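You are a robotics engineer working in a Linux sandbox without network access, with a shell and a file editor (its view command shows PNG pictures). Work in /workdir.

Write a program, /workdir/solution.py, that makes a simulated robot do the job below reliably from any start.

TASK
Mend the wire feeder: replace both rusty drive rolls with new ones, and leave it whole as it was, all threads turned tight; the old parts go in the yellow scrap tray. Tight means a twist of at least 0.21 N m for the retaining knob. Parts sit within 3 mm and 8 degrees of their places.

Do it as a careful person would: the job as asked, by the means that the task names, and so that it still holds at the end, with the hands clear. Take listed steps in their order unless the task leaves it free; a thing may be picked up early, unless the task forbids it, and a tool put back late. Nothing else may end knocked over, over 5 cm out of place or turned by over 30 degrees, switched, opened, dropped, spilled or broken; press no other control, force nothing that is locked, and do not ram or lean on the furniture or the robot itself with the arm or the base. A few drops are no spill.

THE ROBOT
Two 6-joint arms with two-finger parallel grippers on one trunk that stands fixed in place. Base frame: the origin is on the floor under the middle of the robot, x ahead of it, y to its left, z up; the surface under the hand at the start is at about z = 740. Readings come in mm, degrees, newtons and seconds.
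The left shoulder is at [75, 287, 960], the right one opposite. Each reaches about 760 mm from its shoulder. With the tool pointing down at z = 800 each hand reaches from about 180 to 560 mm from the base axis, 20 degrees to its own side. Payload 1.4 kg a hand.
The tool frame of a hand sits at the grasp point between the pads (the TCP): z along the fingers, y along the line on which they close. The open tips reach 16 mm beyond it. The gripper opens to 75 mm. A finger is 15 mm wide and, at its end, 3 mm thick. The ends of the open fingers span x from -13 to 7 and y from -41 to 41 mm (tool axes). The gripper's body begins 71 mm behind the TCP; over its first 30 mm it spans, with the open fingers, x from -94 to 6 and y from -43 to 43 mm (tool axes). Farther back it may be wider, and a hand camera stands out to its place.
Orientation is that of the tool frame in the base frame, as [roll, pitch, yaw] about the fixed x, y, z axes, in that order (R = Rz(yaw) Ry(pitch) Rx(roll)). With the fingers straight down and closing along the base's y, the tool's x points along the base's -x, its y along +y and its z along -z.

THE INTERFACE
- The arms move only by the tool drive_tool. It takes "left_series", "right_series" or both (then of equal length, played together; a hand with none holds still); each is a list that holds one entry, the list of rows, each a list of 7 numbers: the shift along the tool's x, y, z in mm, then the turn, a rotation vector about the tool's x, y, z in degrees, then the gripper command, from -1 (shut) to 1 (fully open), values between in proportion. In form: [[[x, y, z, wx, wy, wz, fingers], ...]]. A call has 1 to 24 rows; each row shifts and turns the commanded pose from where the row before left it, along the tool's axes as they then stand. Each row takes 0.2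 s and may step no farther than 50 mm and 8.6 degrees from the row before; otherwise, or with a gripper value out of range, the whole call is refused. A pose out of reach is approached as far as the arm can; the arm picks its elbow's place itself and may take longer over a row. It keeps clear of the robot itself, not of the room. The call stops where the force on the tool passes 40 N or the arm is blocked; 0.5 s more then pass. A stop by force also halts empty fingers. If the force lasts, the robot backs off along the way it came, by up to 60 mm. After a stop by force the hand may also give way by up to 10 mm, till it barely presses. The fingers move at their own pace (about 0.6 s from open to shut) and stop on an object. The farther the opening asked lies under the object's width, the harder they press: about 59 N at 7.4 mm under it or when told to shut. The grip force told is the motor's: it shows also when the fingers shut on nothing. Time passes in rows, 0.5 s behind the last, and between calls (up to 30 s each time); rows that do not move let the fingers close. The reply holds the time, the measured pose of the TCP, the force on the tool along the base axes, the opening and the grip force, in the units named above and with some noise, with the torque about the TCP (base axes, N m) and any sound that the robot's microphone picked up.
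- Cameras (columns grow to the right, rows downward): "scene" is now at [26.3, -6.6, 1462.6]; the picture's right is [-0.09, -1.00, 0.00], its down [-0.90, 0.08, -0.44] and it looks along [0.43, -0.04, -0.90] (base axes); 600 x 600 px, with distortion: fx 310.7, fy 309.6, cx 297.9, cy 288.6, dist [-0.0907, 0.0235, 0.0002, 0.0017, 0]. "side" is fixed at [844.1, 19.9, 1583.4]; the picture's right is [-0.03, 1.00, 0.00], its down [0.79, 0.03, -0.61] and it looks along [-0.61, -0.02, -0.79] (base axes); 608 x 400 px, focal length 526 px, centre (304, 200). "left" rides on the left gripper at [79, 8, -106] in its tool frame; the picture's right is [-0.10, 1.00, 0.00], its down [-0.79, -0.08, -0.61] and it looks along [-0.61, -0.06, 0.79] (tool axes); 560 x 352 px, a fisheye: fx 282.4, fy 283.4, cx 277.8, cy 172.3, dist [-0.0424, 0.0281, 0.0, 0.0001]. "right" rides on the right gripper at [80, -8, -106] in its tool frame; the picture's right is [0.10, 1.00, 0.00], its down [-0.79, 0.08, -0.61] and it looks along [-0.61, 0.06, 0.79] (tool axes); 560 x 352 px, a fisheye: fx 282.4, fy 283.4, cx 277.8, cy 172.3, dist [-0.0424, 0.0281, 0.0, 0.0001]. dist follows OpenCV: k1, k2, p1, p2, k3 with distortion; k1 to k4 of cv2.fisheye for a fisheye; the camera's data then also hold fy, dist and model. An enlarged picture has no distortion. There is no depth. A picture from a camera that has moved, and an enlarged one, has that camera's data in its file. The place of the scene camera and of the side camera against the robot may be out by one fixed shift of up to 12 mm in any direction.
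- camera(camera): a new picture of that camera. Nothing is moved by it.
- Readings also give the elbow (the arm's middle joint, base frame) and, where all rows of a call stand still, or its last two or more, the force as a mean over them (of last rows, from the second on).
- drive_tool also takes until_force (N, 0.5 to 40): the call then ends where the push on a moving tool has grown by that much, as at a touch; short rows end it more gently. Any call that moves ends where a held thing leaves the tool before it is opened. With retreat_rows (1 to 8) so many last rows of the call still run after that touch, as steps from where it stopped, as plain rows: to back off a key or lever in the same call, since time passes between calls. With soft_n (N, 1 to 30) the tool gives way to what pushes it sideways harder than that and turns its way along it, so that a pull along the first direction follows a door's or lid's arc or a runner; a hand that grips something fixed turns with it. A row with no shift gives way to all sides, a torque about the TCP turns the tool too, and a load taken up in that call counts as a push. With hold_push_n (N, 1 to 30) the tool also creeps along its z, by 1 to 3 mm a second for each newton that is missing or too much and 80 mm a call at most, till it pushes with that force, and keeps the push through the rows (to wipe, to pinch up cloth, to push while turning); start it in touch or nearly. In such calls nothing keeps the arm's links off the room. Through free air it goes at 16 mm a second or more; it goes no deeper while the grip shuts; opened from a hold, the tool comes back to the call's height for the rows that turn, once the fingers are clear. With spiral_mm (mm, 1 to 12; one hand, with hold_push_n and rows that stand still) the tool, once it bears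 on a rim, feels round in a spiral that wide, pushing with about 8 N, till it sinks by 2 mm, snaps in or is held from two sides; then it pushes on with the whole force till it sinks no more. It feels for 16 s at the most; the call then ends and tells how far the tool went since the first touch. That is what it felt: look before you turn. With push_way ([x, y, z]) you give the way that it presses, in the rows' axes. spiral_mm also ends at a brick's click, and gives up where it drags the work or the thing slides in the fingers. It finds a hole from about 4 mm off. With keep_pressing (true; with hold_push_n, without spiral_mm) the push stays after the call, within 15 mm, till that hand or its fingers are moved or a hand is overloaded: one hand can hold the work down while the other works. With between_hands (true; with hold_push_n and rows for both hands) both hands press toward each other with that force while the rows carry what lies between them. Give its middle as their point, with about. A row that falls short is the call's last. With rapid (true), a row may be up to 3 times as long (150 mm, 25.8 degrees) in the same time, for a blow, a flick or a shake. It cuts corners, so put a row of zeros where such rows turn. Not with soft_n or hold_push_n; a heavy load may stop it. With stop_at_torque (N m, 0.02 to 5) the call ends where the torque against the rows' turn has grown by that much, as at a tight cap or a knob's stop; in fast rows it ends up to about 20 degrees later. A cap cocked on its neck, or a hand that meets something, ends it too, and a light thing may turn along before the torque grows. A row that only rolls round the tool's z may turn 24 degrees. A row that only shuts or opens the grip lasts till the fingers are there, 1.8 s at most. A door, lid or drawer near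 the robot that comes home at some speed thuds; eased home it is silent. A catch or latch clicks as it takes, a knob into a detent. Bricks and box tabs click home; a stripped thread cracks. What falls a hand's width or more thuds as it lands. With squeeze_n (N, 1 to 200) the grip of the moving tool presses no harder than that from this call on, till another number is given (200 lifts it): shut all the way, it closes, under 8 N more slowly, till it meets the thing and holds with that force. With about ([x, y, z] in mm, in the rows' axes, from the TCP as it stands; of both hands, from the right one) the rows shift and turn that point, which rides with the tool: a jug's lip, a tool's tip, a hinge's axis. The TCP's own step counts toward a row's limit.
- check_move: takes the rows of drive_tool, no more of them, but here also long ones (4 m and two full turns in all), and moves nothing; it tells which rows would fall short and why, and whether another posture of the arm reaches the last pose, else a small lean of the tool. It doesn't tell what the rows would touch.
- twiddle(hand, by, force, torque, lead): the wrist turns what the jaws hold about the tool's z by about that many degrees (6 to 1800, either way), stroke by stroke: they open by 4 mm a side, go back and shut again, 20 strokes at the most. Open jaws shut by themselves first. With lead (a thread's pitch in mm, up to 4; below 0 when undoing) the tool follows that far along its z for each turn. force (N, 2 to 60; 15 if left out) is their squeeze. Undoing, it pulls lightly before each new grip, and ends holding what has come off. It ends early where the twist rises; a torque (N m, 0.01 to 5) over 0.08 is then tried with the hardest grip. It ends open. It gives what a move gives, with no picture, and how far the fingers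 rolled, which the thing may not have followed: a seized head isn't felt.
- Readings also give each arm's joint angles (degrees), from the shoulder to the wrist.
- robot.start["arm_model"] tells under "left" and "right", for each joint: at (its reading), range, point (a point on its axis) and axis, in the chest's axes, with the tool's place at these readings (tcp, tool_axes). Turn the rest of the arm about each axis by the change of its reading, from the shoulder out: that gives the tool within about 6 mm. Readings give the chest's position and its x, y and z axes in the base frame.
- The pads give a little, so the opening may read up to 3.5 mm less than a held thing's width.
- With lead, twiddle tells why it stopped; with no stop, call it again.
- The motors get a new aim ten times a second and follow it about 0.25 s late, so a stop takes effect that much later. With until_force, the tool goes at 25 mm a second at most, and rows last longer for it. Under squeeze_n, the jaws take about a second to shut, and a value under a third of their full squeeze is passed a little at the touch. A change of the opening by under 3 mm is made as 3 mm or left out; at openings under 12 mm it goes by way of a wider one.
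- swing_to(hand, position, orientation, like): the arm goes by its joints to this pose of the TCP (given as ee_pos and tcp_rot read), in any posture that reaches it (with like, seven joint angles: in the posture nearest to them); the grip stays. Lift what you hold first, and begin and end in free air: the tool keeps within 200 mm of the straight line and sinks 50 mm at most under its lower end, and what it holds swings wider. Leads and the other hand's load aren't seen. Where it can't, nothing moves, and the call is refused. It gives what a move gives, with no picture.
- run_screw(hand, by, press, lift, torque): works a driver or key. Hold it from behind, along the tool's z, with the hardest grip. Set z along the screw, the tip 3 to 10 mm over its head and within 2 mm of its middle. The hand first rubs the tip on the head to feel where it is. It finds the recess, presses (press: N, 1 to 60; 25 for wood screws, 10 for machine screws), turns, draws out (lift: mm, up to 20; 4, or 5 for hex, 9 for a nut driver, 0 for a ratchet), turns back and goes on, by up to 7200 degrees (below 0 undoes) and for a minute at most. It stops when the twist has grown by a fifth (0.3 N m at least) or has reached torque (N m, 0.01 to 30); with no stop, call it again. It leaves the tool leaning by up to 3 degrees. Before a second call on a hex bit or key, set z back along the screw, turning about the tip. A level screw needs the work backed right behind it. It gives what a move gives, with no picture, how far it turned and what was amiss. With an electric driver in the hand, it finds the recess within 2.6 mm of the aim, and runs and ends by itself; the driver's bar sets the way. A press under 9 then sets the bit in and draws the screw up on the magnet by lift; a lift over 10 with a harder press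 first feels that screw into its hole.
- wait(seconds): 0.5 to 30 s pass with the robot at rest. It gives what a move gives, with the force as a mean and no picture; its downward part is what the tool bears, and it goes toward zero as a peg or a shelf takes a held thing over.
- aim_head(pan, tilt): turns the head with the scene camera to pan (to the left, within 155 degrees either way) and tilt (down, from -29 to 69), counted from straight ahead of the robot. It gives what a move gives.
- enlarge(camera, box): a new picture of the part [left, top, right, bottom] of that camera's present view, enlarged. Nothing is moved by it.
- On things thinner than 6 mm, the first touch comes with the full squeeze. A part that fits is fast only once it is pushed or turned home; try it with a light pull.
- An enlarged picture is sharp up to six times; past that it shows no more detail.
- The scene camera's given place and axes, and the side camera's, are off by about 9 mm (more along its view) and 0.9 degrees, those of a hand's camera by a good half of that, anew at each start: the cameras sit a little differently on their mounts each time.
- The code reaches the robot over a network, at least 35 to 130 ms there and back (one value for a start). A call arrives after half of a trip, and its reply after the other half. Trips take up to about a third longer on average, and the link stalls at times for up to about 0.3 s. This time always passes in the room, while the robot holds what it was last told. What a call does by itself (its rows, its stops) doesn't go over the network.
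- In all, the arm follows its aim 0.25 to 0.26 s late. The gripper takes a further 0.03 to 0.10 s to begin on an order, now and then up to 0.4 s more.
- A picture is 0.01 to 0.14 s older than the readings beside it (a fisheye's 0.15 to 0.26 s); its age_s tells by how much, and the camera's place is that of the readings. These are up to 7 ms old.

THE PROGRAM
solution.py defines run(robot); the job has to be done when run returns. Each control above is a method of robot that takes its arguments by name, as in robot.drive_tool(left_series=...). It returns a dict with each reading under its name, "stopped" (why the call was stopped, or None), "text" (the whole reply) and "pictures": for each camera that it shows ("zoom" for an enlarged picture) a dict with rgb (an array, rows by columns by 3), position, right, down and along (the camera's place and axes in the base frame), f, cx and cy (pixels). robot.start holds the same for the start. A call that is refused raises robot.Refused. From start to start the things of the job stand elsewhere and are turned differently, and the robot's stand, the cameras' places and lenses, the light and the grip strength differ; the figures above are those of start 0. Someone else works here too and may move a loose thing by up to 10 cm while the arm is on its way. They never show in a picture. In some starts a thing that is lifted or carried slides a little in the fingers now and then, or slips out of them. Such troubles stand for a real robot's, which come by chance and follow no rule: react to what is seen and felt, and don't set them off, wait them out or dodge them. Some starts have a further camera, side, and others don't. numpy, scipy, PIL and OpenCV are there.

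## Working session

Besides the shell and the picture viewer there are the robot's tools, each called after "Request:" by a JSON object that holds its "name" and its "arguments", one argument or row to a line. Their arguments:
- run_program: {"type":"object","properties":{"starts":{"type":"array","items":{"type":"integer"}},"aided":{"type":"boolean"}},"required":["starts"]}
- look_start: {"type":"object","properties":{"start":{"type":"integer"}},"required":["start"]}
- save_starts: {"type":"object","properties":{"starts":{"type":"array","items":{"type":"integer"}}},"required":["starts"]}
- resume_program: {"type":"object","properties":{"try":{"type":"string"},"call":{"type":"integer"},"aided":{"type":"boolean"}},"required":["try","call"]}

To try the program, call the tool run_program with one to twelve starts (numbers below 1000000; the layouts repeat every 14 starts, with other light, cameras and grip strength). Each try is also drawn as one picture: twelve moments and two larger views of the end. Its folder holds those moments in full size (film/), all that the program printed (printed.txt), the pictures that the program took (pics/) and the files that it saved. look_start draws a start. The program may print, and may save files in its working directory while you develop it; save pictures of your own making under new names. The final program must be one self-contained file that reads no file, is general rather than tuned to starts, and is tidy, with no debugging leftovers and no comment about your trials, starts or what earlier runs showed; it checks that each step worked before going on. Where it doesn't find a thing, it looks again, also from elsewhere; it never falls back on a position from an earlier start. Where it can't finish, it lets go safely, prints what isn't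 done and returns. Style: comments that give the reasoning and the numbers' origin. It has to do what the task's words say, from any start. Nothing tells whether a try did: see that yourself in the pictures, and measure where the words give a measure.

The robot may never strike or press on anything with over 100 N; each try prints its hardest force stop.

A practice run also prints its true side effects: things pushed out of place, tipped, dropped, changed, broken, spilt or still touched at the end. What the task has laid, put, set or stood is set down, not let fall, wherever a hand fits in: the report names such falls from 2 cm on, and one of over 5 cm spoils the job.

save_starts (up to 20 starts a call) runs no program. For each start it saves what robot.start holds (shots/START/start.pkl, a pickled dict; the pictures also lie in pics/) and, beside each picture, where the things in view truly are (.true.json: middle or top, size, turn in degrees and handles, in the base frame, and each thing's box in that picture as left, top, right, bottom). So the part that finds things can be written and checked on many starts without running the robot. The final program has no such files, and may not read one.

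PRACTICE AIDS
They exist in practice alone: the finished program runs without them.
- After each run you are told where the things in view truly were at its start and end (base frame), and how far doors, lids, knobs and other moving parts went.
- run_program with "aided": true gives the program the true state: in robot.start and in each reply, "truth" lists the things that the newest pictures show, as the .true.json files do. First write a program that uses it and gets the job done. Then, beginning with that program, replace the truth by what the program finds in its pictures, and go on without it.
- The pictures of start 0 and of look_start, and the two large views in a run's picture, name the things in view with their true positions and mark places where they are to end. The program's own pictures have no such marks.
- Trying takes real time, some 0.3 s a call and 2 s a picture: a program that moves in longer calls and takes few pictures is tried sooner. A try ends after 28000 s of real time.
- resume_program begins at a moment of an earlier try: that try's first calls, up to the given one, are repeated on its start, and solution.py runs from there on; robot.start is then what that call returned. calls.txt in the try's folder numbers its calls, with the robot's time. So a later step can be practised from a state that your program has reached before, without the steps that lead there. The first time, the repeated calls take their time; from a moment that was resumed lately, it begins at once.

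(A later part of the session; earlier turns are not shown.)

Request:
{"name": "run_program", "arguments": {
  "starts": [100,101,102,103,104,105,106,107,108,109,110,111],
  "aided": true
}}

```text
start 100: the program ran to its end; ended at 724 s after 483 calls; force stops 0; side effects: none; picture: runs/029_start100/film.png
truly, at the start (base frame, mm): drive roll middle [524.0, 145.0, 746.0], turned -157.0 degrees; drive roll middle [393.0, 276.0, 746.0], turned 56.0 degrees; retaining knob middle [495.0, 34.0, 835.0], turned -90.0 degrees; retaining knob middle [495.0, -34.0, 835.0], turned -90.0 degrees; rusty drive roll middle [495.0, 34.0, 817.0], turned -90.0 degrees; rusty drive roll middle [495.0, -34.0, 817.0], turned -90.0 degrees; feeder scrap top [446.0, -227.0, 744.0], turned -101.0 degrees; yellow scrap tray middle [446.0, -227.0, 755.0], turned -101.0 degrees
truly, at the end (base frame, mm): drive roll middle [495.0, -34.0, 817.0], turned -87.0 degrees; drive roll middle [495.0, 34.0, 817.0], turned 31.0 degrees; retaining knob middle [495.0, 34.0, 835.0], turned -94.0 degrees; retaining knob middle [495.0, -34.0, 835.0], turned -90.0 degrees; rusty drive roll middle [458.0, -199.0, 750.0], turned -72.0 degrees; rusty drive roll middle [443.0, -257.0, 750.0], turned -132.0 degrees; feeder scrap top [446.0, -227.0, 744.0], turned -101.0 degrees; yellow scrap tray middle [446.0, -227.0, 755.0], turned -101.0 degrees
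Both rolls are replaced and both knobs are tight.

start 101: the program ran to its end; ended at 635 s after 402 calls; force stops 0; side effects: none; picture: runs/029_start101/film.png
truly, at the start (base frame, mm): drive roll middle [454.0, 254.0, 746.0], turned -27.0 degrees; drive roll middle [343.0, 14.0, 746.0], turned 109.0 degrees; retaining knob middle [445.0, 84.0, 835.0], turned -90.0 degrees; retaining knob middle [445.0, 16.0, 835.0], turned -90.0 degrees; rusty drive roll middle [445.0, 84.0, 817.0], turned -90.0 degrees; rusty drive roll middle [445.0, 16.0, 817.0], turned -90.0 degrees; feeder scrap top [364.0, -262.0, 744.0], turned -72.0 degrees; yellow scrap tray middle [364.0, -262.0, 755.0], turned -72.0 degrees
truly, at the end (base frame, mm): drive roll middle [445.0, 84.0, 817.0], turned -30.0 degrees; drive roll middle [445.0, 16.0, 817.0], turned 31.0 degrees; retaining knob middle [445.0, 84.0, 835.0], turned -107.0 degrees; retaining knob middle [445.0, 16.0, 835.0], turned -108.0 degrees; rusty drive roll middle [378.0, -289.0, 750.0], turned -162.0 degrees; rusty drive roll middle [360.0, -235.0, 750.0], turned -102.0 degrees; feeder scrap top [364.0, -263.0, 744.0], turned -72.0 degrees; yellow scrap tray middle [364.0, -263.0, 755.0], turned -72.0 degrees
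Both rolls are replaced and both knobs are tight.

start 102: the program ran to its end; ended at 624 s after 396 calls; force stops 0; side effects: none; picture: runs/029_start102/film.png
truly, at the start (base frame, mm): drive roll middle [525.0, 265.0, 746.0], turned 154.0 degrees; drive roll middle [550.0, 382.0, 746.0], turned -79.0 degrees; retaining knob middle [495.0, 134.0, 835.0], turned -90.0 degrees; retaining knob middle [495.0, 66.0, 835.0], turned -90.0 degrees; rusty drive roll middle [495.0, 134.0, 817.0], turned -90.0 degrees; rusty drive roll middle [495.0, 66.0, 817.0], turned -90.0 degrees; feeder scrap top [476.0, -163.0, 744.0], turned -102.0 degrees; yellow scrap tray middle [476.0, -163.0, 755.0], turned -102.0 degrees
truly, at the end (base frame, mm): drive roll middle [495.0, 66.0, 817.0], turned 90.0 degrees; drive roll middle [495.0, 134.0, 817.0], turned -90.0 degrees; retaining knob middle [495.0, 134.0, 835.0], turned -91.0 degrees; retaining knob middle [495.0, 66.0, 835.0], turned -46.0 degrees; rusty drive roll middle [468.0, -129.0, 750.0], turned -132.0 degrees; rusty drive roll middle [478.0, -191.0, 750.0], turned -132.0 degrees; feeder scrap top [477.0, -163.0, 744.0], turned -102.0 degrees
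Both rolls are replaced and both knobs are tight.

start 103: the program ran to its end; ended at 1350 s after 770 calls; force stops 0; side effects: feeder worn0 on the floor; feeder worn0 was dropped, not set down; picture: runs/029_start103/film.png
truly, at the start (base frame, mm): drive roll middle [500.0, 369.0, 746.0], turned -92.0 degrees; drive roll middle [313.0, 266.0, 746.0], turned 85.0 degrees; retaining knob middle [395.0, 84.0, 835.0], turned -90.0 degrees; retaining knob middle [395.0, 16.0, 835.0], turned -90.0 degrees; rusty drive roll middle [395.0, 84.0, 817.0], turned -90.0 degrees; rusty drive roll middle [395.0, 16.0, 817.0], turned -90.0 degrees; feeder scrap top [329.0, -214.0, 744.0], turned -119.0 degrees; yellow scrap tray middle [329.0, -214.0, 755.0], turned -119.0 degrees; wire feeder leaflet middle [619.0, -22.0, 873.0], turned -102.0 degrees
truly, at the end (base frame, mm): drive roll middle [395.0, 84.0, 817.0], turned -150.0 degrees; drive roll middle [395.0, 16.0, 817.0], turned 90.0 degrees; retaining knob middle [395.0, 84.0, 835.0], turned -98.0 degrees; retaining knob middle [361.0, -22.0, 810.0], turned 90.0 degrees; rusty drive roll middle [608.0, 235.0, 20.0], turned -144.0 degrees; rusty drive roll middle [324.0, -236.0, 750.0], turned -129.0 degrees; feeder scrap top [317.0, -266.0, 744.0], turned -99.0 degrees; yellow scrap tray middle [317.0, -266.0, 755.0], turned -99.0 degrees
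   [119] STOP stopped in row 11 (right hand): the held thing left the tool; the commanded pose is now the measured one
   [119] SOUND thud, thud
   [120] SOUND thud, thud
Setback in scrapping the left rusty roll: the right hand did not get through (stopped in row 11 (right hand): the held thing left the tool; the commanded pose is now the measured one).
   [121] SOUND thud
Setback in picking up a fallen rusty roll: no hand can get at the rusty roll.
Setback in picking up a fallen rusty roll: the rusty roll is not where it was.
Setback in picking up a fallen rusty roll: no hand can get at the rusty roll.
Setback in picking up a fallen rusty roll: no hand can get at the rusty roll.
Setback in picking up a fallen rusty roll: no hand can get at the rusty roll.
Setback in fitting the right knob: no hand can bring the knob to its place.
Setback in fitting the right knob: no hand can bring the knob to its place.
Setback in fitting the right knob: no hand can bring the knob to its place.
Setback in fitting the right knob: no hand can bring the knob to its place.
Setback in fitting the right knob: no hand can bring the knob to its place.
Not done: picking up a fallen rusty roll; fitting the right knob.

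start 104: the program ran to its end; ended at 626 s after 376 calls; force stops 0; side effects: none; picture: runs/029_start104/film.png
truly, at the start (base frame, mm): drive roll middle [323.0, 57.0, 746.0], turned 125.0 degrees; drive roll middle [548.0, 437.0, 746.0], turned 79.0 degrees; retaining knob middle [445.0, 134.0, 835.0], turned -90.0 degrees; retaining knob middle [445.0, 66.0, 835.0], turned -90.0 degrees; rusty drive roll middle [445.0, 134.0, 817.0], turned -90.0 degrees; rusty drive roll middle [445.0, 66.0, 817.0], turned -90.0 degrees; feeder scrap top [397.0, -158.0, 744.0], turned -103.0 degrees; yellow scrap tray middle [397.0, -158.0, 755.0], turned -103.0 degrees; wire feeder leaflet middle [695.0, 190.0, 873.0], turned -89.0 degrees
truly, at the end (base frame, mm): drive roll middle [445.0, 66.0, 817.0], turned 90.0 degrees; drive roll middle [445.0, 134.0, 817.0], turned 33.0 degrees; retaining knob middle [445.0, 134.0, 835.0], turned -95.0 degrees; retaining knob middle [445.0, 66.0, 835.0], turned -93.0 degrees; rusty drive roll middle [405.0, -129.0, 750.0], turned -132.0 degrees; rusty drive roll middle [395.0, -187.0, 750.0], turned -132.0 degrees; feeder scrap top [396.0, -159.0, 744.0], turned -103.0 degrees
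Both rolls are replaced and both knobs are tight.

start 105: the program ran to its end; ended at 624 s after 371 calls; force stops 0; side effects: none; picture: runs/029_start105/film.png
truly, at the start (base frame, mm): drive roll middle [239.0, 115.0, 746.0], turned 164.0 degrees; drive roll middle [244.0, 234.0, 746.0], turned 37.0 degrees; retaining knob middle [345.0, -16.0, 835.0], turned -90.0 degrees; retaining knob middle [345.0, -84.0, 835.0], turned -90.0 degrees; rusty drive roll middle [345.0, -16.0, 817.0], turned -90.0 degrees; rusty drive roll middle [345.0, -84.0, 817.0], turned -90.0 degrees; feeder scrap top [292.0, -318.0, 744.0], turned -62.0 degrees; yellow scrap tray middle [292.0, -318.0, 755.0], turned -62.0 degrees; wire feeder leaflet middle [593.0, 13.0, 873.0], turned -77.0 degrees
truly, at the end (base frame, mm): drive roll middle [345.0, -84.0, 817.0], turned 150.0 degrees; drive roll middle [345.0, -16.0, 817.0], turned 90.0 degrees; retaining knob middle [345.0, -16.0, 835.0], turned -87.0 degrees; retaining knob middle [345.0, -84.0, 835.0], turned -109.0 degrees; rusty drive roll middle [311.0, -346.0, 750.0], turned -153.0 degrees; rusty drive roll middle [283.0, -294.0, 750.0], turned -153.0 degrees; feeder scrap top [292.0, -318.0, 744.0], turned -62.0 degrees; yellow scrap tray middle [292.0, -318.0, 755.0], turned -62.0 degrees
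Both rolls are replaced and both knobs are tight.

start 106: the program ran to its end; ended at 637 s after 371 calls; force stops 0; side effects: none; picture: runs/029_start106/film.png
truly, at the start (base frame, mm): drive roll middle [414.0, 156.0, 746.0], turned -131.0 degrees; drive roll middle [228.0, 92.0, 746.0], turned -58.0 degrees; retaining knob middle [345.0, 34.0, 835.0], turned -90.0 degrees; retaining knob middle [345.0, -34.0, 835.0], turned -90.0 degrees; rusty drive roll middle [345.0, 34.0, 817.0], turned -90.0 degrees; rusty drive roll middle [345.0, -34.0, 817.0], turned -90.0 degrees; feeder scrap top [327.0, -331.0, 744.0], turned -86.0 degrees; yellow scrap tray middle [327.0, -331.0, 755.0], turned -86.0 degrees; wire feeder leaflet middle [612.0, 74.0, 873.0], turned -83.0 degrees
truly, at the end (base frame, mm): drive roll middle [345.0, 34.0, 817.0], turned 90.0 degrees; drive roll middle [345.0, -34.0, 817.0], turned -90.0 degrees; retaining knob middle [345.0, 34.0, 835.0], turned -94.0 degrees; retaining knob middle [345.0, -34.0, 835.0], turned -95.0 degrees; rusty drive roll middle [328.0, -362.0, 750.0], turned -174.0 degrees; rusty drive roll middle [321.0, -304.0, 750.0], turned -114.0 degrees; feeder scrap top [327.0, -331.0, 744.0], turned -86.0 degrees; yellow scrap tray middle [327.0, -331.0, 755.0], turned -86.0 degrees
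Both rolls are replaced and both knobs are tight.

start 107: the program ran to its end; ended at 621 s after 372 calls; force stops 0; side effects: none; picture: runs/029_start107/film.png
truly, at the start (base frame, mm): drive roll middle [387.0, 270.0, 746.0], turned 171.0 degrees; drive roll middle [251.0, 384.0, 746.0], turned 38.0 degrees; retaining knob middle [345.0, 134.0, 835.0], turned -90.0 degrees; retaining knob middle [345.0, 66.0, 835.0], turned -90.0 degrees; rusty drive roll middle [345.0, 134.0, 817.0], turned -90.0 degrees; rusty drive roll middle [345.0, 66.0, 817.0], turned -90.0 degrees; feeder scrap top [246.0, -158.0, 744.0], turned -83.0 degrees; yellow scrap tray middle [246.0, -158.0, 755.0], turned -83.0 degrees; wire feeder leaflet middle [582.0, 7.0, 873.0], turned -105.0 degrees
truly, at the end (base frame, mm): drive roll middle [345.0, 66.0, 817.0], turned 150.0 degrees; drive roll middle [345.0, 134.0, 817.0], turned -90.0 degrees; retaining knob middle [345.0, 134.0, 835.0], turned -94.0 degrees; retaining knob middle [345.0, 66.0, 835.0], turned -93.0 degrees; rusty drive roll middle [245.0, -125.0, 750.0], turned -114.0 degrees; rusty drive roll middle [254.0, -189.0, 750.0], turned -54.0 degrees; feeder scrap top [246.0, -158.0, 744.0], turned -83.0 degrees; yellow scrap tray middle [246.0, -158.0, 755.0], turned -83.0 degrees
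Both rolls are replaced and both knobs are tight.

start 108: the program ran to its end; ended at 652 s after 404 calls; force stops 0; side effects: none; picture: runs/029_start108/film.png
truly, at the start (base frame, mm): drive roll middle [450.0, 338.0, 746.0], turned -140.0 degrees; drive roll middle [279.0, 345.0, 746.0], turned -131.0 degrees; retaining knob middle [395.0, 134.0, 835.0], turned -90.0 degrees; retaining knob middle [395.0, 66.0, 835.0], turned -90.0 degrees; rusty drive roll middle [395.0, 134.0, 817.0], turned -90.0 degrees; rusty drive roll middle [395.0, 66.0, 817.0], turned -90.0 degrees; feeder scrap top [338.0, -197.0, 744.0], turned -78.0 degrees; yellow scrap tray middle [338.0, -197.0, 755.0], turned -78.0 degrees; wire feeder leaflet middle [691.0, 195.0, 873.0], turned -94.0 degrees
truly, at the end (base frame, mm): drive roll middle [395.0, 66.0, 817.0], turned -150.0 degrees; drive roll middle [395.0, 134.0, 817.0], turned 150.0 degrees; retaining knob middle [395.0, 134.0, 835.0], turned -94.0 degrees; retaining knob middle [395.0, 66.0, 835.0], turned -93.0 degrees; rusty drive roll middle [348.0, -223.0, 750.0], turned -168.0 degrees; rusty drive roll middle [335.0, -166.0, 750.0], turned -107.0 degrees; feeder scrap top [338.0, -197.0, 744.0], turned -78.0 degrees; yellow scrap tray middle [338.0, -197.0, 755.0], turned -78.0 degrees
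   [183] STOP stopped in row 5 (left hand): the held thing left the tool; the commanded pose is now the measured one
   [183] SOUND thud
Setback in fitting the right new roll: the left hand did not get through (stopped in row 5 (left hand): the held thing left the tool; the commanded pose is now the measured one).
   [201] STOP stopped in row 4 (left hand): the held thing left the tool; the commanded pose is now the measured one
Setback in fitting the right new roll: the left hand did not get through (stopped in row 4 (left hand): the held thing left the tool; the commanded pose is now the measured one).
Both rolls are replaced and both knobs are tight.

start 109: the program ran to its end; ended at 618 s after 371 calls; force stops 0; side effects: none; picture: runs/029_start109/film.png
truly, at the start (base frame, mm): drive roll middle [427.0, 115.0, 746.0], turned -130.0 degrees; drive roll middle [337.0, 167.0, 746.0], turned 124.0 degrees; retaining knob middle [445.0, -66.0, 835.0], turned -90.0 degrees; retaining knob middle [445.0, -134.0, 835.0], turned -90.0 degrees; rusty drive roll middle [445.0, -66.0, 817.0], turned -90.0 degrees; rusty drive roll middle [445.0, -134.0, 817.0], turned -90.0 degrees; feeder scrap top [426.0, -428.0, 744.0], turned -106.0 degrees; yellow scrap tray middle [426.0, -428.0, 755.0], turned -106.0 degrees
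truly, at the end (base frame, mm): drive roll middle [445.0, -134.0, 817.0], turned -150.0 degrees; drive roll middle [445.0, -66.0, 817.0], turned 90.0 degrees; retaining knob middle [445.0, -66.0, 835.0], turned -95.0 degrees; retaining knob middle [445.0, -134.0, 835.0], turned -93.0 degrees; rusty drive roll middle [439.0, -404.0, 750.0], turned -78.0 degrees; rusty drive roll middle [421.0, -461.0, 750.0], turned -138.0 degrees; feeder scrap top [425.0, -430.0, 744.0], turned -106.0 degrees; yellow scrap tray middle [425.0, -430.0, 755.0], turned -106.0 degrees
Both rolls are replaced and both knobs are tight.

start 110: the program ran to its end; ended at 667 s after 443 calls; force stops 0; side effects: none; picture: runs/029_start110/film.png
truly, at the start (base frame, mm): drive roll middle [363.0, 211.0, 746.0], turned 42.0 degrees; drive roll middle [492.0, 155.0, 746.0], turned -58.0 degrees; retaining knob middle [445.0, 34.0, 835.0], turned -90.0 degrees; retaining knob middle [445.0, -34.0, 835.0], turned -90.0 degrees; rusty drive roll middle [445.0, 34.0, 817.0], turned -90.0 degrees; rusty drive roll middle [445.0, -34.0, 817.0], turned -90.0 degrees; feeder scrap top [424.0, -306.0, 744.0], turned -65.0 degrees; yellow scrap tray middle [424.0, -306.0, 755.0], turned -65.0 degrees
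truly, at the end (base frame, mm): drive roll middle [445.0, 34.0, 817.0], turned 30.0 degrees; drive roll middle [445.0, -34.0, 817.0], turned -90.0 degrees; retaining knob middle [445.0, 34.0, 835.0], turned -93.0 degrees; retaining knob middle [445.0, -34.0, 835.0], turned -92.0 degrees; rusty drive roll middle [440.0, -336.0, 750.0], turned -158.0 degrees; rusty drive roll middle [420.0, -285.0, 750.0], turned -40.0 degrees; feeder scrap top [428.0, -311.0, 744.0], turned -68.0 degrees; yellow scrap tray middle [428.0, -311.0, 755.0], turned -68.0 degrees
   [152] STOP stopped in row 8 (right hand): the held thing left the tool; the commanded pose is now the measured one
Setback in scrapping the right rusty roll: the right hand did not get through (stopped in row 8 (right hand): the held thing left the tool; the commanded pose is now the measured one).
Both rolls are replaced and both knobs are tight.

start 111: the program ran to its end; ended at 652 s after 421 calls; force stops 0; side effects: none; picture: runs/029_start111/film.png
truly, at the start (base frame, mm): drive roll middle [474.0, 139.0, 746.0], turned -17.0 degrees; drive roll middle [320.0, 47.0, 746.0], turned -105.0 degrees; retaining knob middle [445.0, -66.0, 835.0], turned -90.0 degrees; retaining knob middle [445.0, -134.0, 835.0], turned -90.0 degrees; rusty drive roll middle [445.0, -66.0, 817.0], turned -90.0 degrees; rusty drive roll middle [445.0, -134.0, 817.0], turned -90.0 degrees; feeder scrap top [434.0, -425.0, 744.0], turned -58.0 degrees; yellow scrap tray middle [434.0, -425.0, 755.0], turned -58.0 degrees; wire feeder leaflet middle [705.0, -98.0, 873.0], turned -96.0 degrees
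truly, at the end (base frame, mm): drive roll middle [445.0, -66.0, 817.0], turned -30.0 degrees; drive roll middle [445.0, -134.0, 817.0], turned -150.0 degrees; retaining knob middle [445.0, -66.0, 835.0], turned -100.0 degrees; retaining knob middle [445.0, -134.0, 835.0], turned -146.0 degrees; rusty drive roll middle [453.0, -447.0, 750.0], turned -87.0 degrees; rusty drive roll middle [421.0, -398.0, 750.0], turned -147.0 degrees; feeder scrap top [434.0, -425.0, 744.0], turned -58.0 degrees; yellow scrap tray middle [434.0, -425.0, 755.0], turned -58.0 degrees
Setback in fitting the right new roll: the new roll is not where it was.
Both rolls are replaced and both knobs are tight.
```

```bash
cd /workdir && ls runs | tail -15 && wc -l src/*.py && cat runs/029_start103/printed.txt | tail -40
```

```text
027_start79
028_start79
028_start86
029_start100
029_start101
029_start102
029_start103
029_start104
029_start105
029_start106
029_start107
029_start108
029_start109
029_start110
029_start111
  137 src/10_geometry.py
  190 src/20_shapes.py
  232 src/30_vision.py
   88 src/35_table.py
  256 src/40_arm.py
  137 src/45_hand.py
  302 src/50_bench.py
  430 src/60_job.py
 1772 total
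   [119] STOP stopped in row 11 (right hand): the held thing left the tool; the commanded pose is now the measured one
   [119] SOUND thud, thud
   [120] SOUND thud, thud
Setback in scrapping the left rusty roll: the right hand did not get through (stopped in row 11 (right hand): the held thing left the tool; the commanded pose is now the measured one).
   [121] SOUND thud
Setback in picking up a fallen rusty roll: no hand can get at the rusty roll.
Setback in picking up a fallen rusty roll: the rusty roll is not where it was.
Setback in picking up a fallen rusty roll: no hand can get at the rusty roll.
Setback in picking up a fallen rusty roll: no hand can get at the rusty roll.
Setback in picking up a fallen rusty roll: no hand can get at the rusty roll.
Setback in fitting the right knob: no hand can bring the knob to its place.
Setback in fitting the right knob: no hand can bring the knob to its place.
Setback in fitting the right knob: no hand can bring the knob to its place.
Setback in fitting the right knob: no hand can bring the knob to its place.
Setback in fitting the right knob: no hand can bring the knob to its place.
Not done: picking up a fallen rusty roll; fitting the right knob.
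```

```bash
cd /workdir && cat src/60_job.py
```

```text
# ---------------------------------------------------------------- the job

SIDES = {1: 'left', -1: 'right'}
THREAD = 6 * PITCH      # how far above its seat a knob meets the thread
# Joint friction blurs the torque reading by about 0.1 N m, so twice the 0.21 N m asked
# for is aimed at. That is still far from harming a steel M8 thread.
TWIST = 0.42
TWIST_RISE = 0.021      # measured: N m for each degree that the hand is sent on once the knob is seated
TRIES = 5               # for each step


class Job:
    """The steps of the repair, and their order."""

    def __init__(self, robot):
        self.robot = robot
        self.hands = [Hand(robot, side) for side in SIDES.values()]
        self.bench = Bench(robot)
        self.tries = Counter()

    def prepare(self):
        """Finds the feeder, and has each hand learn where it truly is against it."""
        self.withdraw(*self.hands)
        self.bench.find_feeder()
        for hand in self.hands:
            hand.base = self.bench.base
        self.bench.survey()
        for hand in self.hands[::-1]:
            for station in ((300, 330, 880, 20), (250, 450, 880, 40), (300, 250, 900, -20)):
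                self.go(hand, hand.station(*station))
                if hand.calibrate():
                    break
            else:
                raise Setback(f'the {hand.side} camera does not show its fingers')
            self.take_bearings(hand)
        # The hands tell better than the scene camera where the robot's platform is.
        self.bench.base = shift(*np.mean([hand.errors[6:] for hand in self.hands], axis=0)) @ self.bench.base
        if not self.bench.complete():
            self.take_stock()

    def take_bearings(self, hand):
        """Has a hand look at the feeder from several places, till a look agrees with those before."""
        views = [spin(hand.bearing(np.eye(4)) + turn) @ shift(-back, 0, z) @ aim(0, 15)
                 for turn, back, z in ((0, 60, 190), (-25, 110, 170), (25, 80, 170), (0, 140, 180),
                                       (-20, 170, 170), (20, 160, 170), (0, 200, 190))]
        looks = 0
        for T in views:
            if hand.reaches(T, 45) and self.bench.obstacles(None, 20).free(T, finger_points(60)):
                self.go(hand, T, 60)
                before = hand.now
                if hand.fix(self.bench.feeder(), 45):
                    looks += 1
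                    if looks > 1 and norm(gap(before, hand.now)[:3]) < 6:
                        return
        if not looks:
            raise Setback(f'the {hand.side} camera does not show the feeder')

    # ---- getting about

    def travel(self, hand, T, opening=None):
        known = self.bench.base is not None
        hand.travel(T, opening, [self.bench.obstacles(None, margin) for margin in (20, 8, 0) if known])

    def withdraw(self, *hands):
        """Sends hands out to their own sides, clear of each other and of the scene camera's view."""
        for hand in hands:
            T = hand.station(200, 540, 960, 50)
            if norm(gap(hand.now, T)[:3]) > 60:
                self.travel(hand, T)

    def go(self, hand, T, opening=None):
        """Only one hand at a time is over the table."""
        self.withdraw(*(other for other in self.hands if other is not hand))
        self.travel(hand, T, opening)

    def fix(self, hand):
        if over_feeder(hand.now) and not hand.fix(self.bench.feeder()):
            raise Setback(f'the {hand.side} camera does not show the feeder')

    # ---- picking up and setting down

    def approach(self, thing, planner):
        """Hovers over a thing till it is seen where the plan has it."""
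        for _ in range(4):
            plan = planner()
            hand = plan.hand
            self.go(hand, shift(z=HOVER) @ plan.start @ plan.grasp, thing.part.width + OPEN)
            self.fix(hand)
            seen = hand.find(thing.part, plan.start, 8 if shaft_at(plan.start) else 20)
            if seen is None:
                if not (thing.skin == RUST and shaft_at(thing.pose)):
                    thing.pose = None
                raise Setback(f'the {thing.name} is not where it was')
            if LEVEL < lean(plan.start) < 180 - LEVEL:
                seen = seen @ spin(-heading(inv(plan.start) @ seen))    # how it is rolled doesn't matter
            thing.pose, step = self.bench.resting(thing.part, seen), gap(plan.start, seen)
            if norm(step[:2]) < 8 and norm(step[3:]) < 8:
                plan.start = seen
                return plan
        raise Setback(f'the {thing.name} is seen in a new place each time')

    def reach_round(self, hand, T):
        hand.move(shift(z=20) @ T)
        hand.settle(shift(z=20) @ T, 1.5, 3)
        hand.move(T, 10)
        hand.settle(T, 1.2)

    def lift(self, plan):
        hand, thing, tool = plan.hand, plan.thing, plan.start @ plan.grasp
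        self.reach_round(hand, tool)
        hand.clasp(thing, plan.start)
        thing.pose, thing.carried, hand.grasp = None, True, plan.grasp
        hand.move(shift(z=HOVER) @ tool, 6)
        hand.check()

    def pick(self, thing, goals):
        """Gets a thing into a hand that can take it to one of the goals. Where no
        hand reaches both ends, it changes hands on the table."""
        planner = partial(Plan, self.bench, self.hands, thing, goals)
        try:
            plan = planner()
        except OutOfReach:
            plan = self.pick(thing, [self.halfway(thing, goals)])
            self.set_down(plan.hand, plan.goal)
        if not thing.carried:
            plan = self.approach(thing, planner)
            self.lift(plan)
        return plan

    def halfway(self, thing, goals):
        """A place on the table to which one hand can take a thing, and from which one can take it on."""
        for T in self.bench.table_places(thing)[:12]:
            with suppress(OutOfReach):
                Plan(self.bench, self.hands, thing, [T])
                Plan(self.bench, self.hands, Thing(thing.skin, T), goals)
                return T
        raise Setback(f'no hand can bring the {thing.name} to its place')

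    def bring(self, hand, T):
        """Carries the held thing to T, and sees how it now sits in the hand."""
        self.go(hand, hand.tool_for(T))
        hand.check()
        self.fix(hand)
        if not hand.measure():
            raise Setback(f'the {hand.held.name} is not seen in the hand')

    def let_go(self, hand, T):
        hand.held.pose = T
        hand.release()

    def lower(self, hand, T):
        """Lowers the held thing to T and on till it is felt to stand, and lets go."""
        hand.move(hand.tool_for(shift(z=8) @ T), 15)
        free = hand.force[2]
        for depth in (5, 11, 17, 23):
            hand.move(hand.tool_for(shift(z=-depth) @ T), 4)
            hand.check()
            if hand.force[2] > free + 5 or hand.carried[2, 3] > T[2, 3] - depth + 5:
                break
        self.let_go(hand, shift(*hand.carried[:2, 3], T[2, 3]) @ spin(heading(hand.carried)))

    def set_down(self, hand, T):
        self.bring(hand, shift(z=HOVER) @ T)
        self.lower(hand, T)

    def put_aside(self, hand, tilt):
        """Lays the held thing on a bare part of the table with the tool at this tilt,
        and sees how it comes to rest."""
        thing = hand.held
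        room, fingers = self.bench.obstacles(thing, 4), finger_points(thing.part.width + OPEN)
        for place, turn in product(self.bench.table_places(thing), (0, -45, 45)):
            tool = shift(*place[:2, 3]) @ aim(hand.bearing(place) + turn, tilt) @ shift(*-hand.load[:3, 3])
            tool[2, 3] -= apply(tool, np.vstack([fingers, apply(hand.load, thing.part.hull)]))[:, 2].min()
            if room.free(tool, fingers) and hand.reaches(tool, 35):
                self.go(hand, shift(z=HOVER) @ tool)
                hand.check()
                self.lower(hand, tool @ hand.load)
                return self.take_stock()
        raise Setback(f'there is no place to lay the {thing.name}')

    def rescue(self, thing):
        plan = self.approach(thing, partial(Rescue, self.bench, self.hands, thing))
        self.lift(plan)
        self.put_aside(plan.hand, plan.tilt)

    def line_up(self, hand, T):
        """Holds the part at T, just over a shaft, to within the play that it has there."""
        self.bring(hand, shift(z=20) @ T)
        hand.move(hand.tool_for(T), 10)
        self.fix(hand)
        hand.settle(hand.tool_for(T), 0.6, 1.5)
        hand.check()

    # ---- the rolls

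    def scrap(self, roll):
        plan = self.pick(roll, self.bench.tray_places(roll))
        hand = plan.hand
        tool = hand.tool_for(plan.goal)
        self.go(hand, shift(*tool[:2, 3], 160) @ spin(heading(tool @ spin(90)) - 90) @ shift(-60) @ aim(0, 5))
        hand.check()
        tray = self.bench.find_tray(hand.look())
        if tray is None or norm(gap(tray, self.bench.tray)[:2]) > 20:
            raise Setback('the tray is not where it was')
        self.set_down(hand, plan.goal)

    def fit_roll(self, roll, side):
        plan = self.pick(roll, [seat(side, ROLL_SEAT)])
        hand, T = plan.hand, plan.goal
        # Straight down first; a roll that sits on the hexagon is rocked and turned a little.
        wiggles = [np.eye(4)] + [spin(60 * k) @ shift(1.5) @ spin(7 * (-1) ** k - 60 * k) for k in range(6)]
        for _ in range(3):
            self.line_up(hand, shift(z=HEX_TOP + ROLL.half + 3 - ROLL_SEAT) @ T)
            for wiggle in wiggles:
                for _ in range(3):
                    before = hand.carried[2, 3]
                    hand.move(hand.tool_for(shift(z=max(before - 10 - ROLL_SEAT, -6)) @ T @ wiggle), 4)
                    hand.check()
                    if hand.carried[2, 3] > before - 2:
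                        break
                if hand.carried[2, 3] < ROLL_SEAT + 3:
                    self.let_go(hand, T)
                    self.inspect(hand, roll)
                    return
            hand.move(shift(z=25) @ hand.now, 6)
        raise Setback('the roll does not go on')

    def inspect(self, hand, thing):
        """Sees that a thing sits within the 3 mm and 8 degrees asked for, if need be from further up."""
        for again in (False, True):
            if again:
                hand.move(shift(z=25) @ hand.now @ spin(15 * np.sign(hand.q[5])), 10)
            self.fix(hand)
            seen = hand.find(thing.part, thing.pose, 8)
            if seen is not None and norm(gap(seen, thing.pose)[:3]) < 2.8 and lean(seen) < 6:
                return
        thing.pose, thing.tight = None, False
        raise Setback(f'the {thing.name} is not seen on its seat')

    # ---- the knobs

    def take_off(self, knob):
        """Unscrews a knob and stands it on the feeder's plate."""
        side = shaft_at(knob.pose)
        places = self.bench.plate_places(knob, side) + self.bench.table_places(knob)[:6]
        plan = self.approach(knob, partial(Plan, self.bench, self.hands, knob, places))
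        hand, grasp, sweep = plan.hand, plan.grasp, plan.sweep
        K = seat(side, plan.start[2, 3]) @ spin(heading(plan.start))
        hand.swivel(shift(z=HOVER) @ K, grasp, 0, -sweep)
        self.reach_round(hand, K @ spin(-sweep) @ grasp)
        hand.held, hand.load, lead = knob, inv(grasp), np.zeros(3)
        for stroke in range(int(9 * 180 / sweep)):
            before = hand.carried[2, 3]
            lead += 0.6 * gap(hand.carried, K)[:3]
            # Aiming up to 12 mm too high pulls with about 6 N. A knob that is met at the
            # very end of its thread jams there, unless it is pulled from the start.
            hand.swivel(K, grasp, -sweep, sweep, (2 if stroke else 12, 12), KNOB.width - 8)
            hand.check()
            if hand.carried[2, 3] > before + 3:
                hand.move(shift(z=16) @ hand.now, 8)
                if hand.carried[2, 3] > before + 10:
                    break
            K = shift(z=PITCH * sweep / 180) @ K
            hand.swivel(shift(*lead) @ K, grasp, sweep, -sweep, (2, 0), KNOB.width + OPEN)
        else:
            raise Setback('the knob does not come off')
        knob.pose, knob.carried, knob.tight, hand.grasp = None, True, False, grasp
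        self.set_down(hand, plan.goal)

    def fit_knob(self, knob, side):
        plan = self.pick(knob, [seat(side, KNOB_SEAT)])
        hand, sweep = plan.hand, plan.sweep
        K = shift(z=THREAD) @ plan.goal
        for _ in range(TRIES):
            self.line_up(hand, shift(z=5) @ K @ spin(sweep))
            knob.pose, knob.carried = K, False      # from here on the thread may have it
            # Aiming 6 mm too low presses with about 5 N, but also sends the soft arm aside.
            lead = np.zeros(2)
            for _ in range(4):
                hand.move(hand.tool_for(shift(*lead, -6) @ K @ spin(sweep)), 4)
                miss = gap(hand.carried, K)[:2]
                if norm(miss) < 1.2:
                    break
                lead += 0.7 * miss
            hand.swivel(shift(*lead) @ K, inv(hand.load), sweep, -sweep, (-6, -7), turn=12)
            # A knob that has taken the thread stays where it is under a light pull.
            before = hand.carried[2, 3]
            hand.move(shift(z=13) @ hand.now, 4)
            hand.check()
            if hand.carried[2, 3] < before + 5:
                break
            knob.pose, knob.carried = None, True
        else:
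            raise Setback('the knob does not take the thread')
        K = shift(z=-PITCH * sweep / 180) @ K
        hand.relax()
        hand.swivel(K, plan.grasp, -sweep, sweep, opening=KNOB.width + OPEN)
        self.screw_down(plan, K, 5 * 360 - 4 * sweep)

    def screw_down(self, plan, K, free):
        """Turns a knob till it is tight: in whole strokes for the free degrees, then in
        steps so small that the twist can't rise much past its aim in one of them."""
        hand, knob, grasp, sweep = plan.hand, plan.thing, plan.grasp, plan.sweep
        hand.held, hand.load, lead = knob, inv(grasp), np.zeros(3)
        readings, twist = [], 0.0
        for _ in range(int(8 * 180 / sweep)):
            lead += 0.6 * gap(hand.carried, K)[:3]
            angle = sweep
            while angle > -sweep and not knob.tight:
                step = min(angle + sweep, max(free, np.clip((TWIST - twist) / TWIST_RISE, 2, 15)))
                hand.swivel(K, grasp, angle, angle - step, (-1, -1), KNOB.width - 8)
                hand.check()
                angle, free = angle - step, free - step
                readings.append(hand.torque[2])
                # The wrist's own friction is what was read while the knob ran free.
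                twist = readings[-1] - np.clip(np.median(readings), 0, 0.15)
                knob.tight = twist > TWIST - 0.05
                if twist > 0.1:
                    free = 0
            if knob.tight:
                break
            K = shift(z=max(-PITCH * sweep / 180, KNOB_SEAT - K[2, 3])) @ K
            hand.swivel(shift(*lead) @ K, grasp, -sweep, sweep, opening=KNOB.width + OPEN)
        else:
            raise Setback('the knob does not get tight')
        knob.pose = seat(shaft_at(K), KNOB_SEAT) @ spin(heading(hand.carried))
        hand.release()
        self.inspect(hand, knob)

    # ---- the whole

    def spare(self, skin, side):
        """The loose thing to take for a side: one that is in a hand, else the one furthest that way."""
        return max(self.bench.loose(skin), default=None,
                   key=lambda thing: np.inf if thing.carried else side * thing.pose[1, 3])

    def steps(self):
        """What is still to do, in the leaflet's order: words, and the step where it can be taken."""
        bench = self.bench
        knobs, rolls = ({side: bench.fitted(part, side) for side in SIDES} for part in (KNOB, ROLL))
        new = {side: bool(roll) and roll.skin == STEEL and not bench.fallen(roll) for side, roll in rolls.items()}
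        done = {side: new[side] and bool(knob) and knob.tight for side, knob in knobs.items()}
        for thing in bench.missing():
            yield f'finding a {thing.name}', None
        for thing in filter(bench.fallen, bench.standing()):
            yield f'picking up a fallen {thing.name}', partial(self.rescue, thing)
        for side, name in SIDES.items():
            if knobs[side] and not done[side]:
                yield f'taking the {name} knob off', partial(self.take_off, knobs[side])
        for roll in bench.loose(RUST):
            if not bench.in_tray(roll.pose):
                yield 'scrapping a loose rusty roll', partial(self.scrap, roll)
        for side, name in SIDES.items():
            if rolls[side] and rolls[side].skin == RUST:
                yield f'scrapping the {name} rusty roll', not knobs[side] and partial(self.scrap, rolls[side])
        for side, name in SIDES.items():
            if not new[side]:
                roll = not rolls[side] and not knobs[side] and self.spare(STEEL, side)
                yield f'fitting the {name} new roll', roll and partial(self.fit_roll, roll, side)
        for side, name in SIDES.items():
            if not done[side]:
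                knob = new[side] and not knobs[side] and self.spare(DARK, side)
                yield f'fitting the {name} knob', knob and partial(self.fit_knob, knob, side)

    def take_stock(self):
        """Frees the hands and finds the parts; those that the scene camera
        doesn't show are looked for with the hands' cameras."""
        for hand in self.hands:
            if hand.held and not (hand.held.carried and hand.holds()):
                hand.release()
        self.withdraw(*self.hands)
        spots = self.bench.survey()
        for hand in self.hands:
            self.hunt(hand, spots)

    def hunt(self, hand, spots):
        """Has a free hand look for what is missing: at these spots, then
        where the robot's shoulders and the feeder hide the table from its head."""
        bench = self.bench
        lookouts = [(shift(*spot[:3, 3] + 75 * UP) @ aim(hand.bearing(spot), 10), spot) for spot in spots]
        lookouts += [(T, None) for T in (hand.station(300, 330, 960, -60), hand.station(300, 260, 960, 20),
                                         spin(hand.bearing(np.eye(4))) @ shift(0, 0, 200) @ aim(0, 10))]
        for T, spot in lookouts:
            if (not bench.complete() and not hand.held and hand.reaches(T, 35)
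                    and bench.obstacles(None, 10).free(T, finger_points(75))):
                self.go(hand, T, 75)
                if over_feeder(T):
                    hand.fix(bench.feeder())
                view = hand.look()
                if bench.tray is None:
                    bench.tray = bench.find_tray(view)
                for place in bench.table_spots(view) if spot is None else [spot]:
                    bench.identify(hand, place)

    def unload(self, but=None):
        """Lays what the hands still carry on the table."""
        for hand in self.hands:
            if hand.held and hand.held is not but:
                self.put_aside(hand, np.degrees(np.arcsin(-hand.now[2, 0])))

    def attempt(self, words, step):
        try:
            step()
            return True
        except (Setback, self.robot.Refused) as setback:
            print(f'Setback in {words}: {setback}.')
            return False

    def mend(self):
        """Takes the first step that can be taken, till none is left; after a setback it takes stock."""
        while True:
            words, step = next(((w, s) for w, s in self.steps() if s and self.tries[w] < TRIES), (None, None))
            if step is None:
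                return
            self.tries[words] += 1
            if not self.attempt(words, lambda: (self.unload(but=step.args[0]), step())):
                self.attempt('taking stock', self.take_stock)


def run(robot):
    job = Job(robot)
    if any(job.attempt('finding the feeder', job.prepare) for _ in range(3)):
        for _ in range(2):      # the last look may turn up more to do
            job.mend()
            job.attempt('emptying the hands', job.unload)
            job.attempt('checking the work', job.take_stock)
            if not any(job.steps()):
                break
    left = [words for words, _ in job.steps()]
    print('Not done: ' + '; '.join(left) + '.' if left else 'Both rolls are replaced and both knobs are tight.')
```

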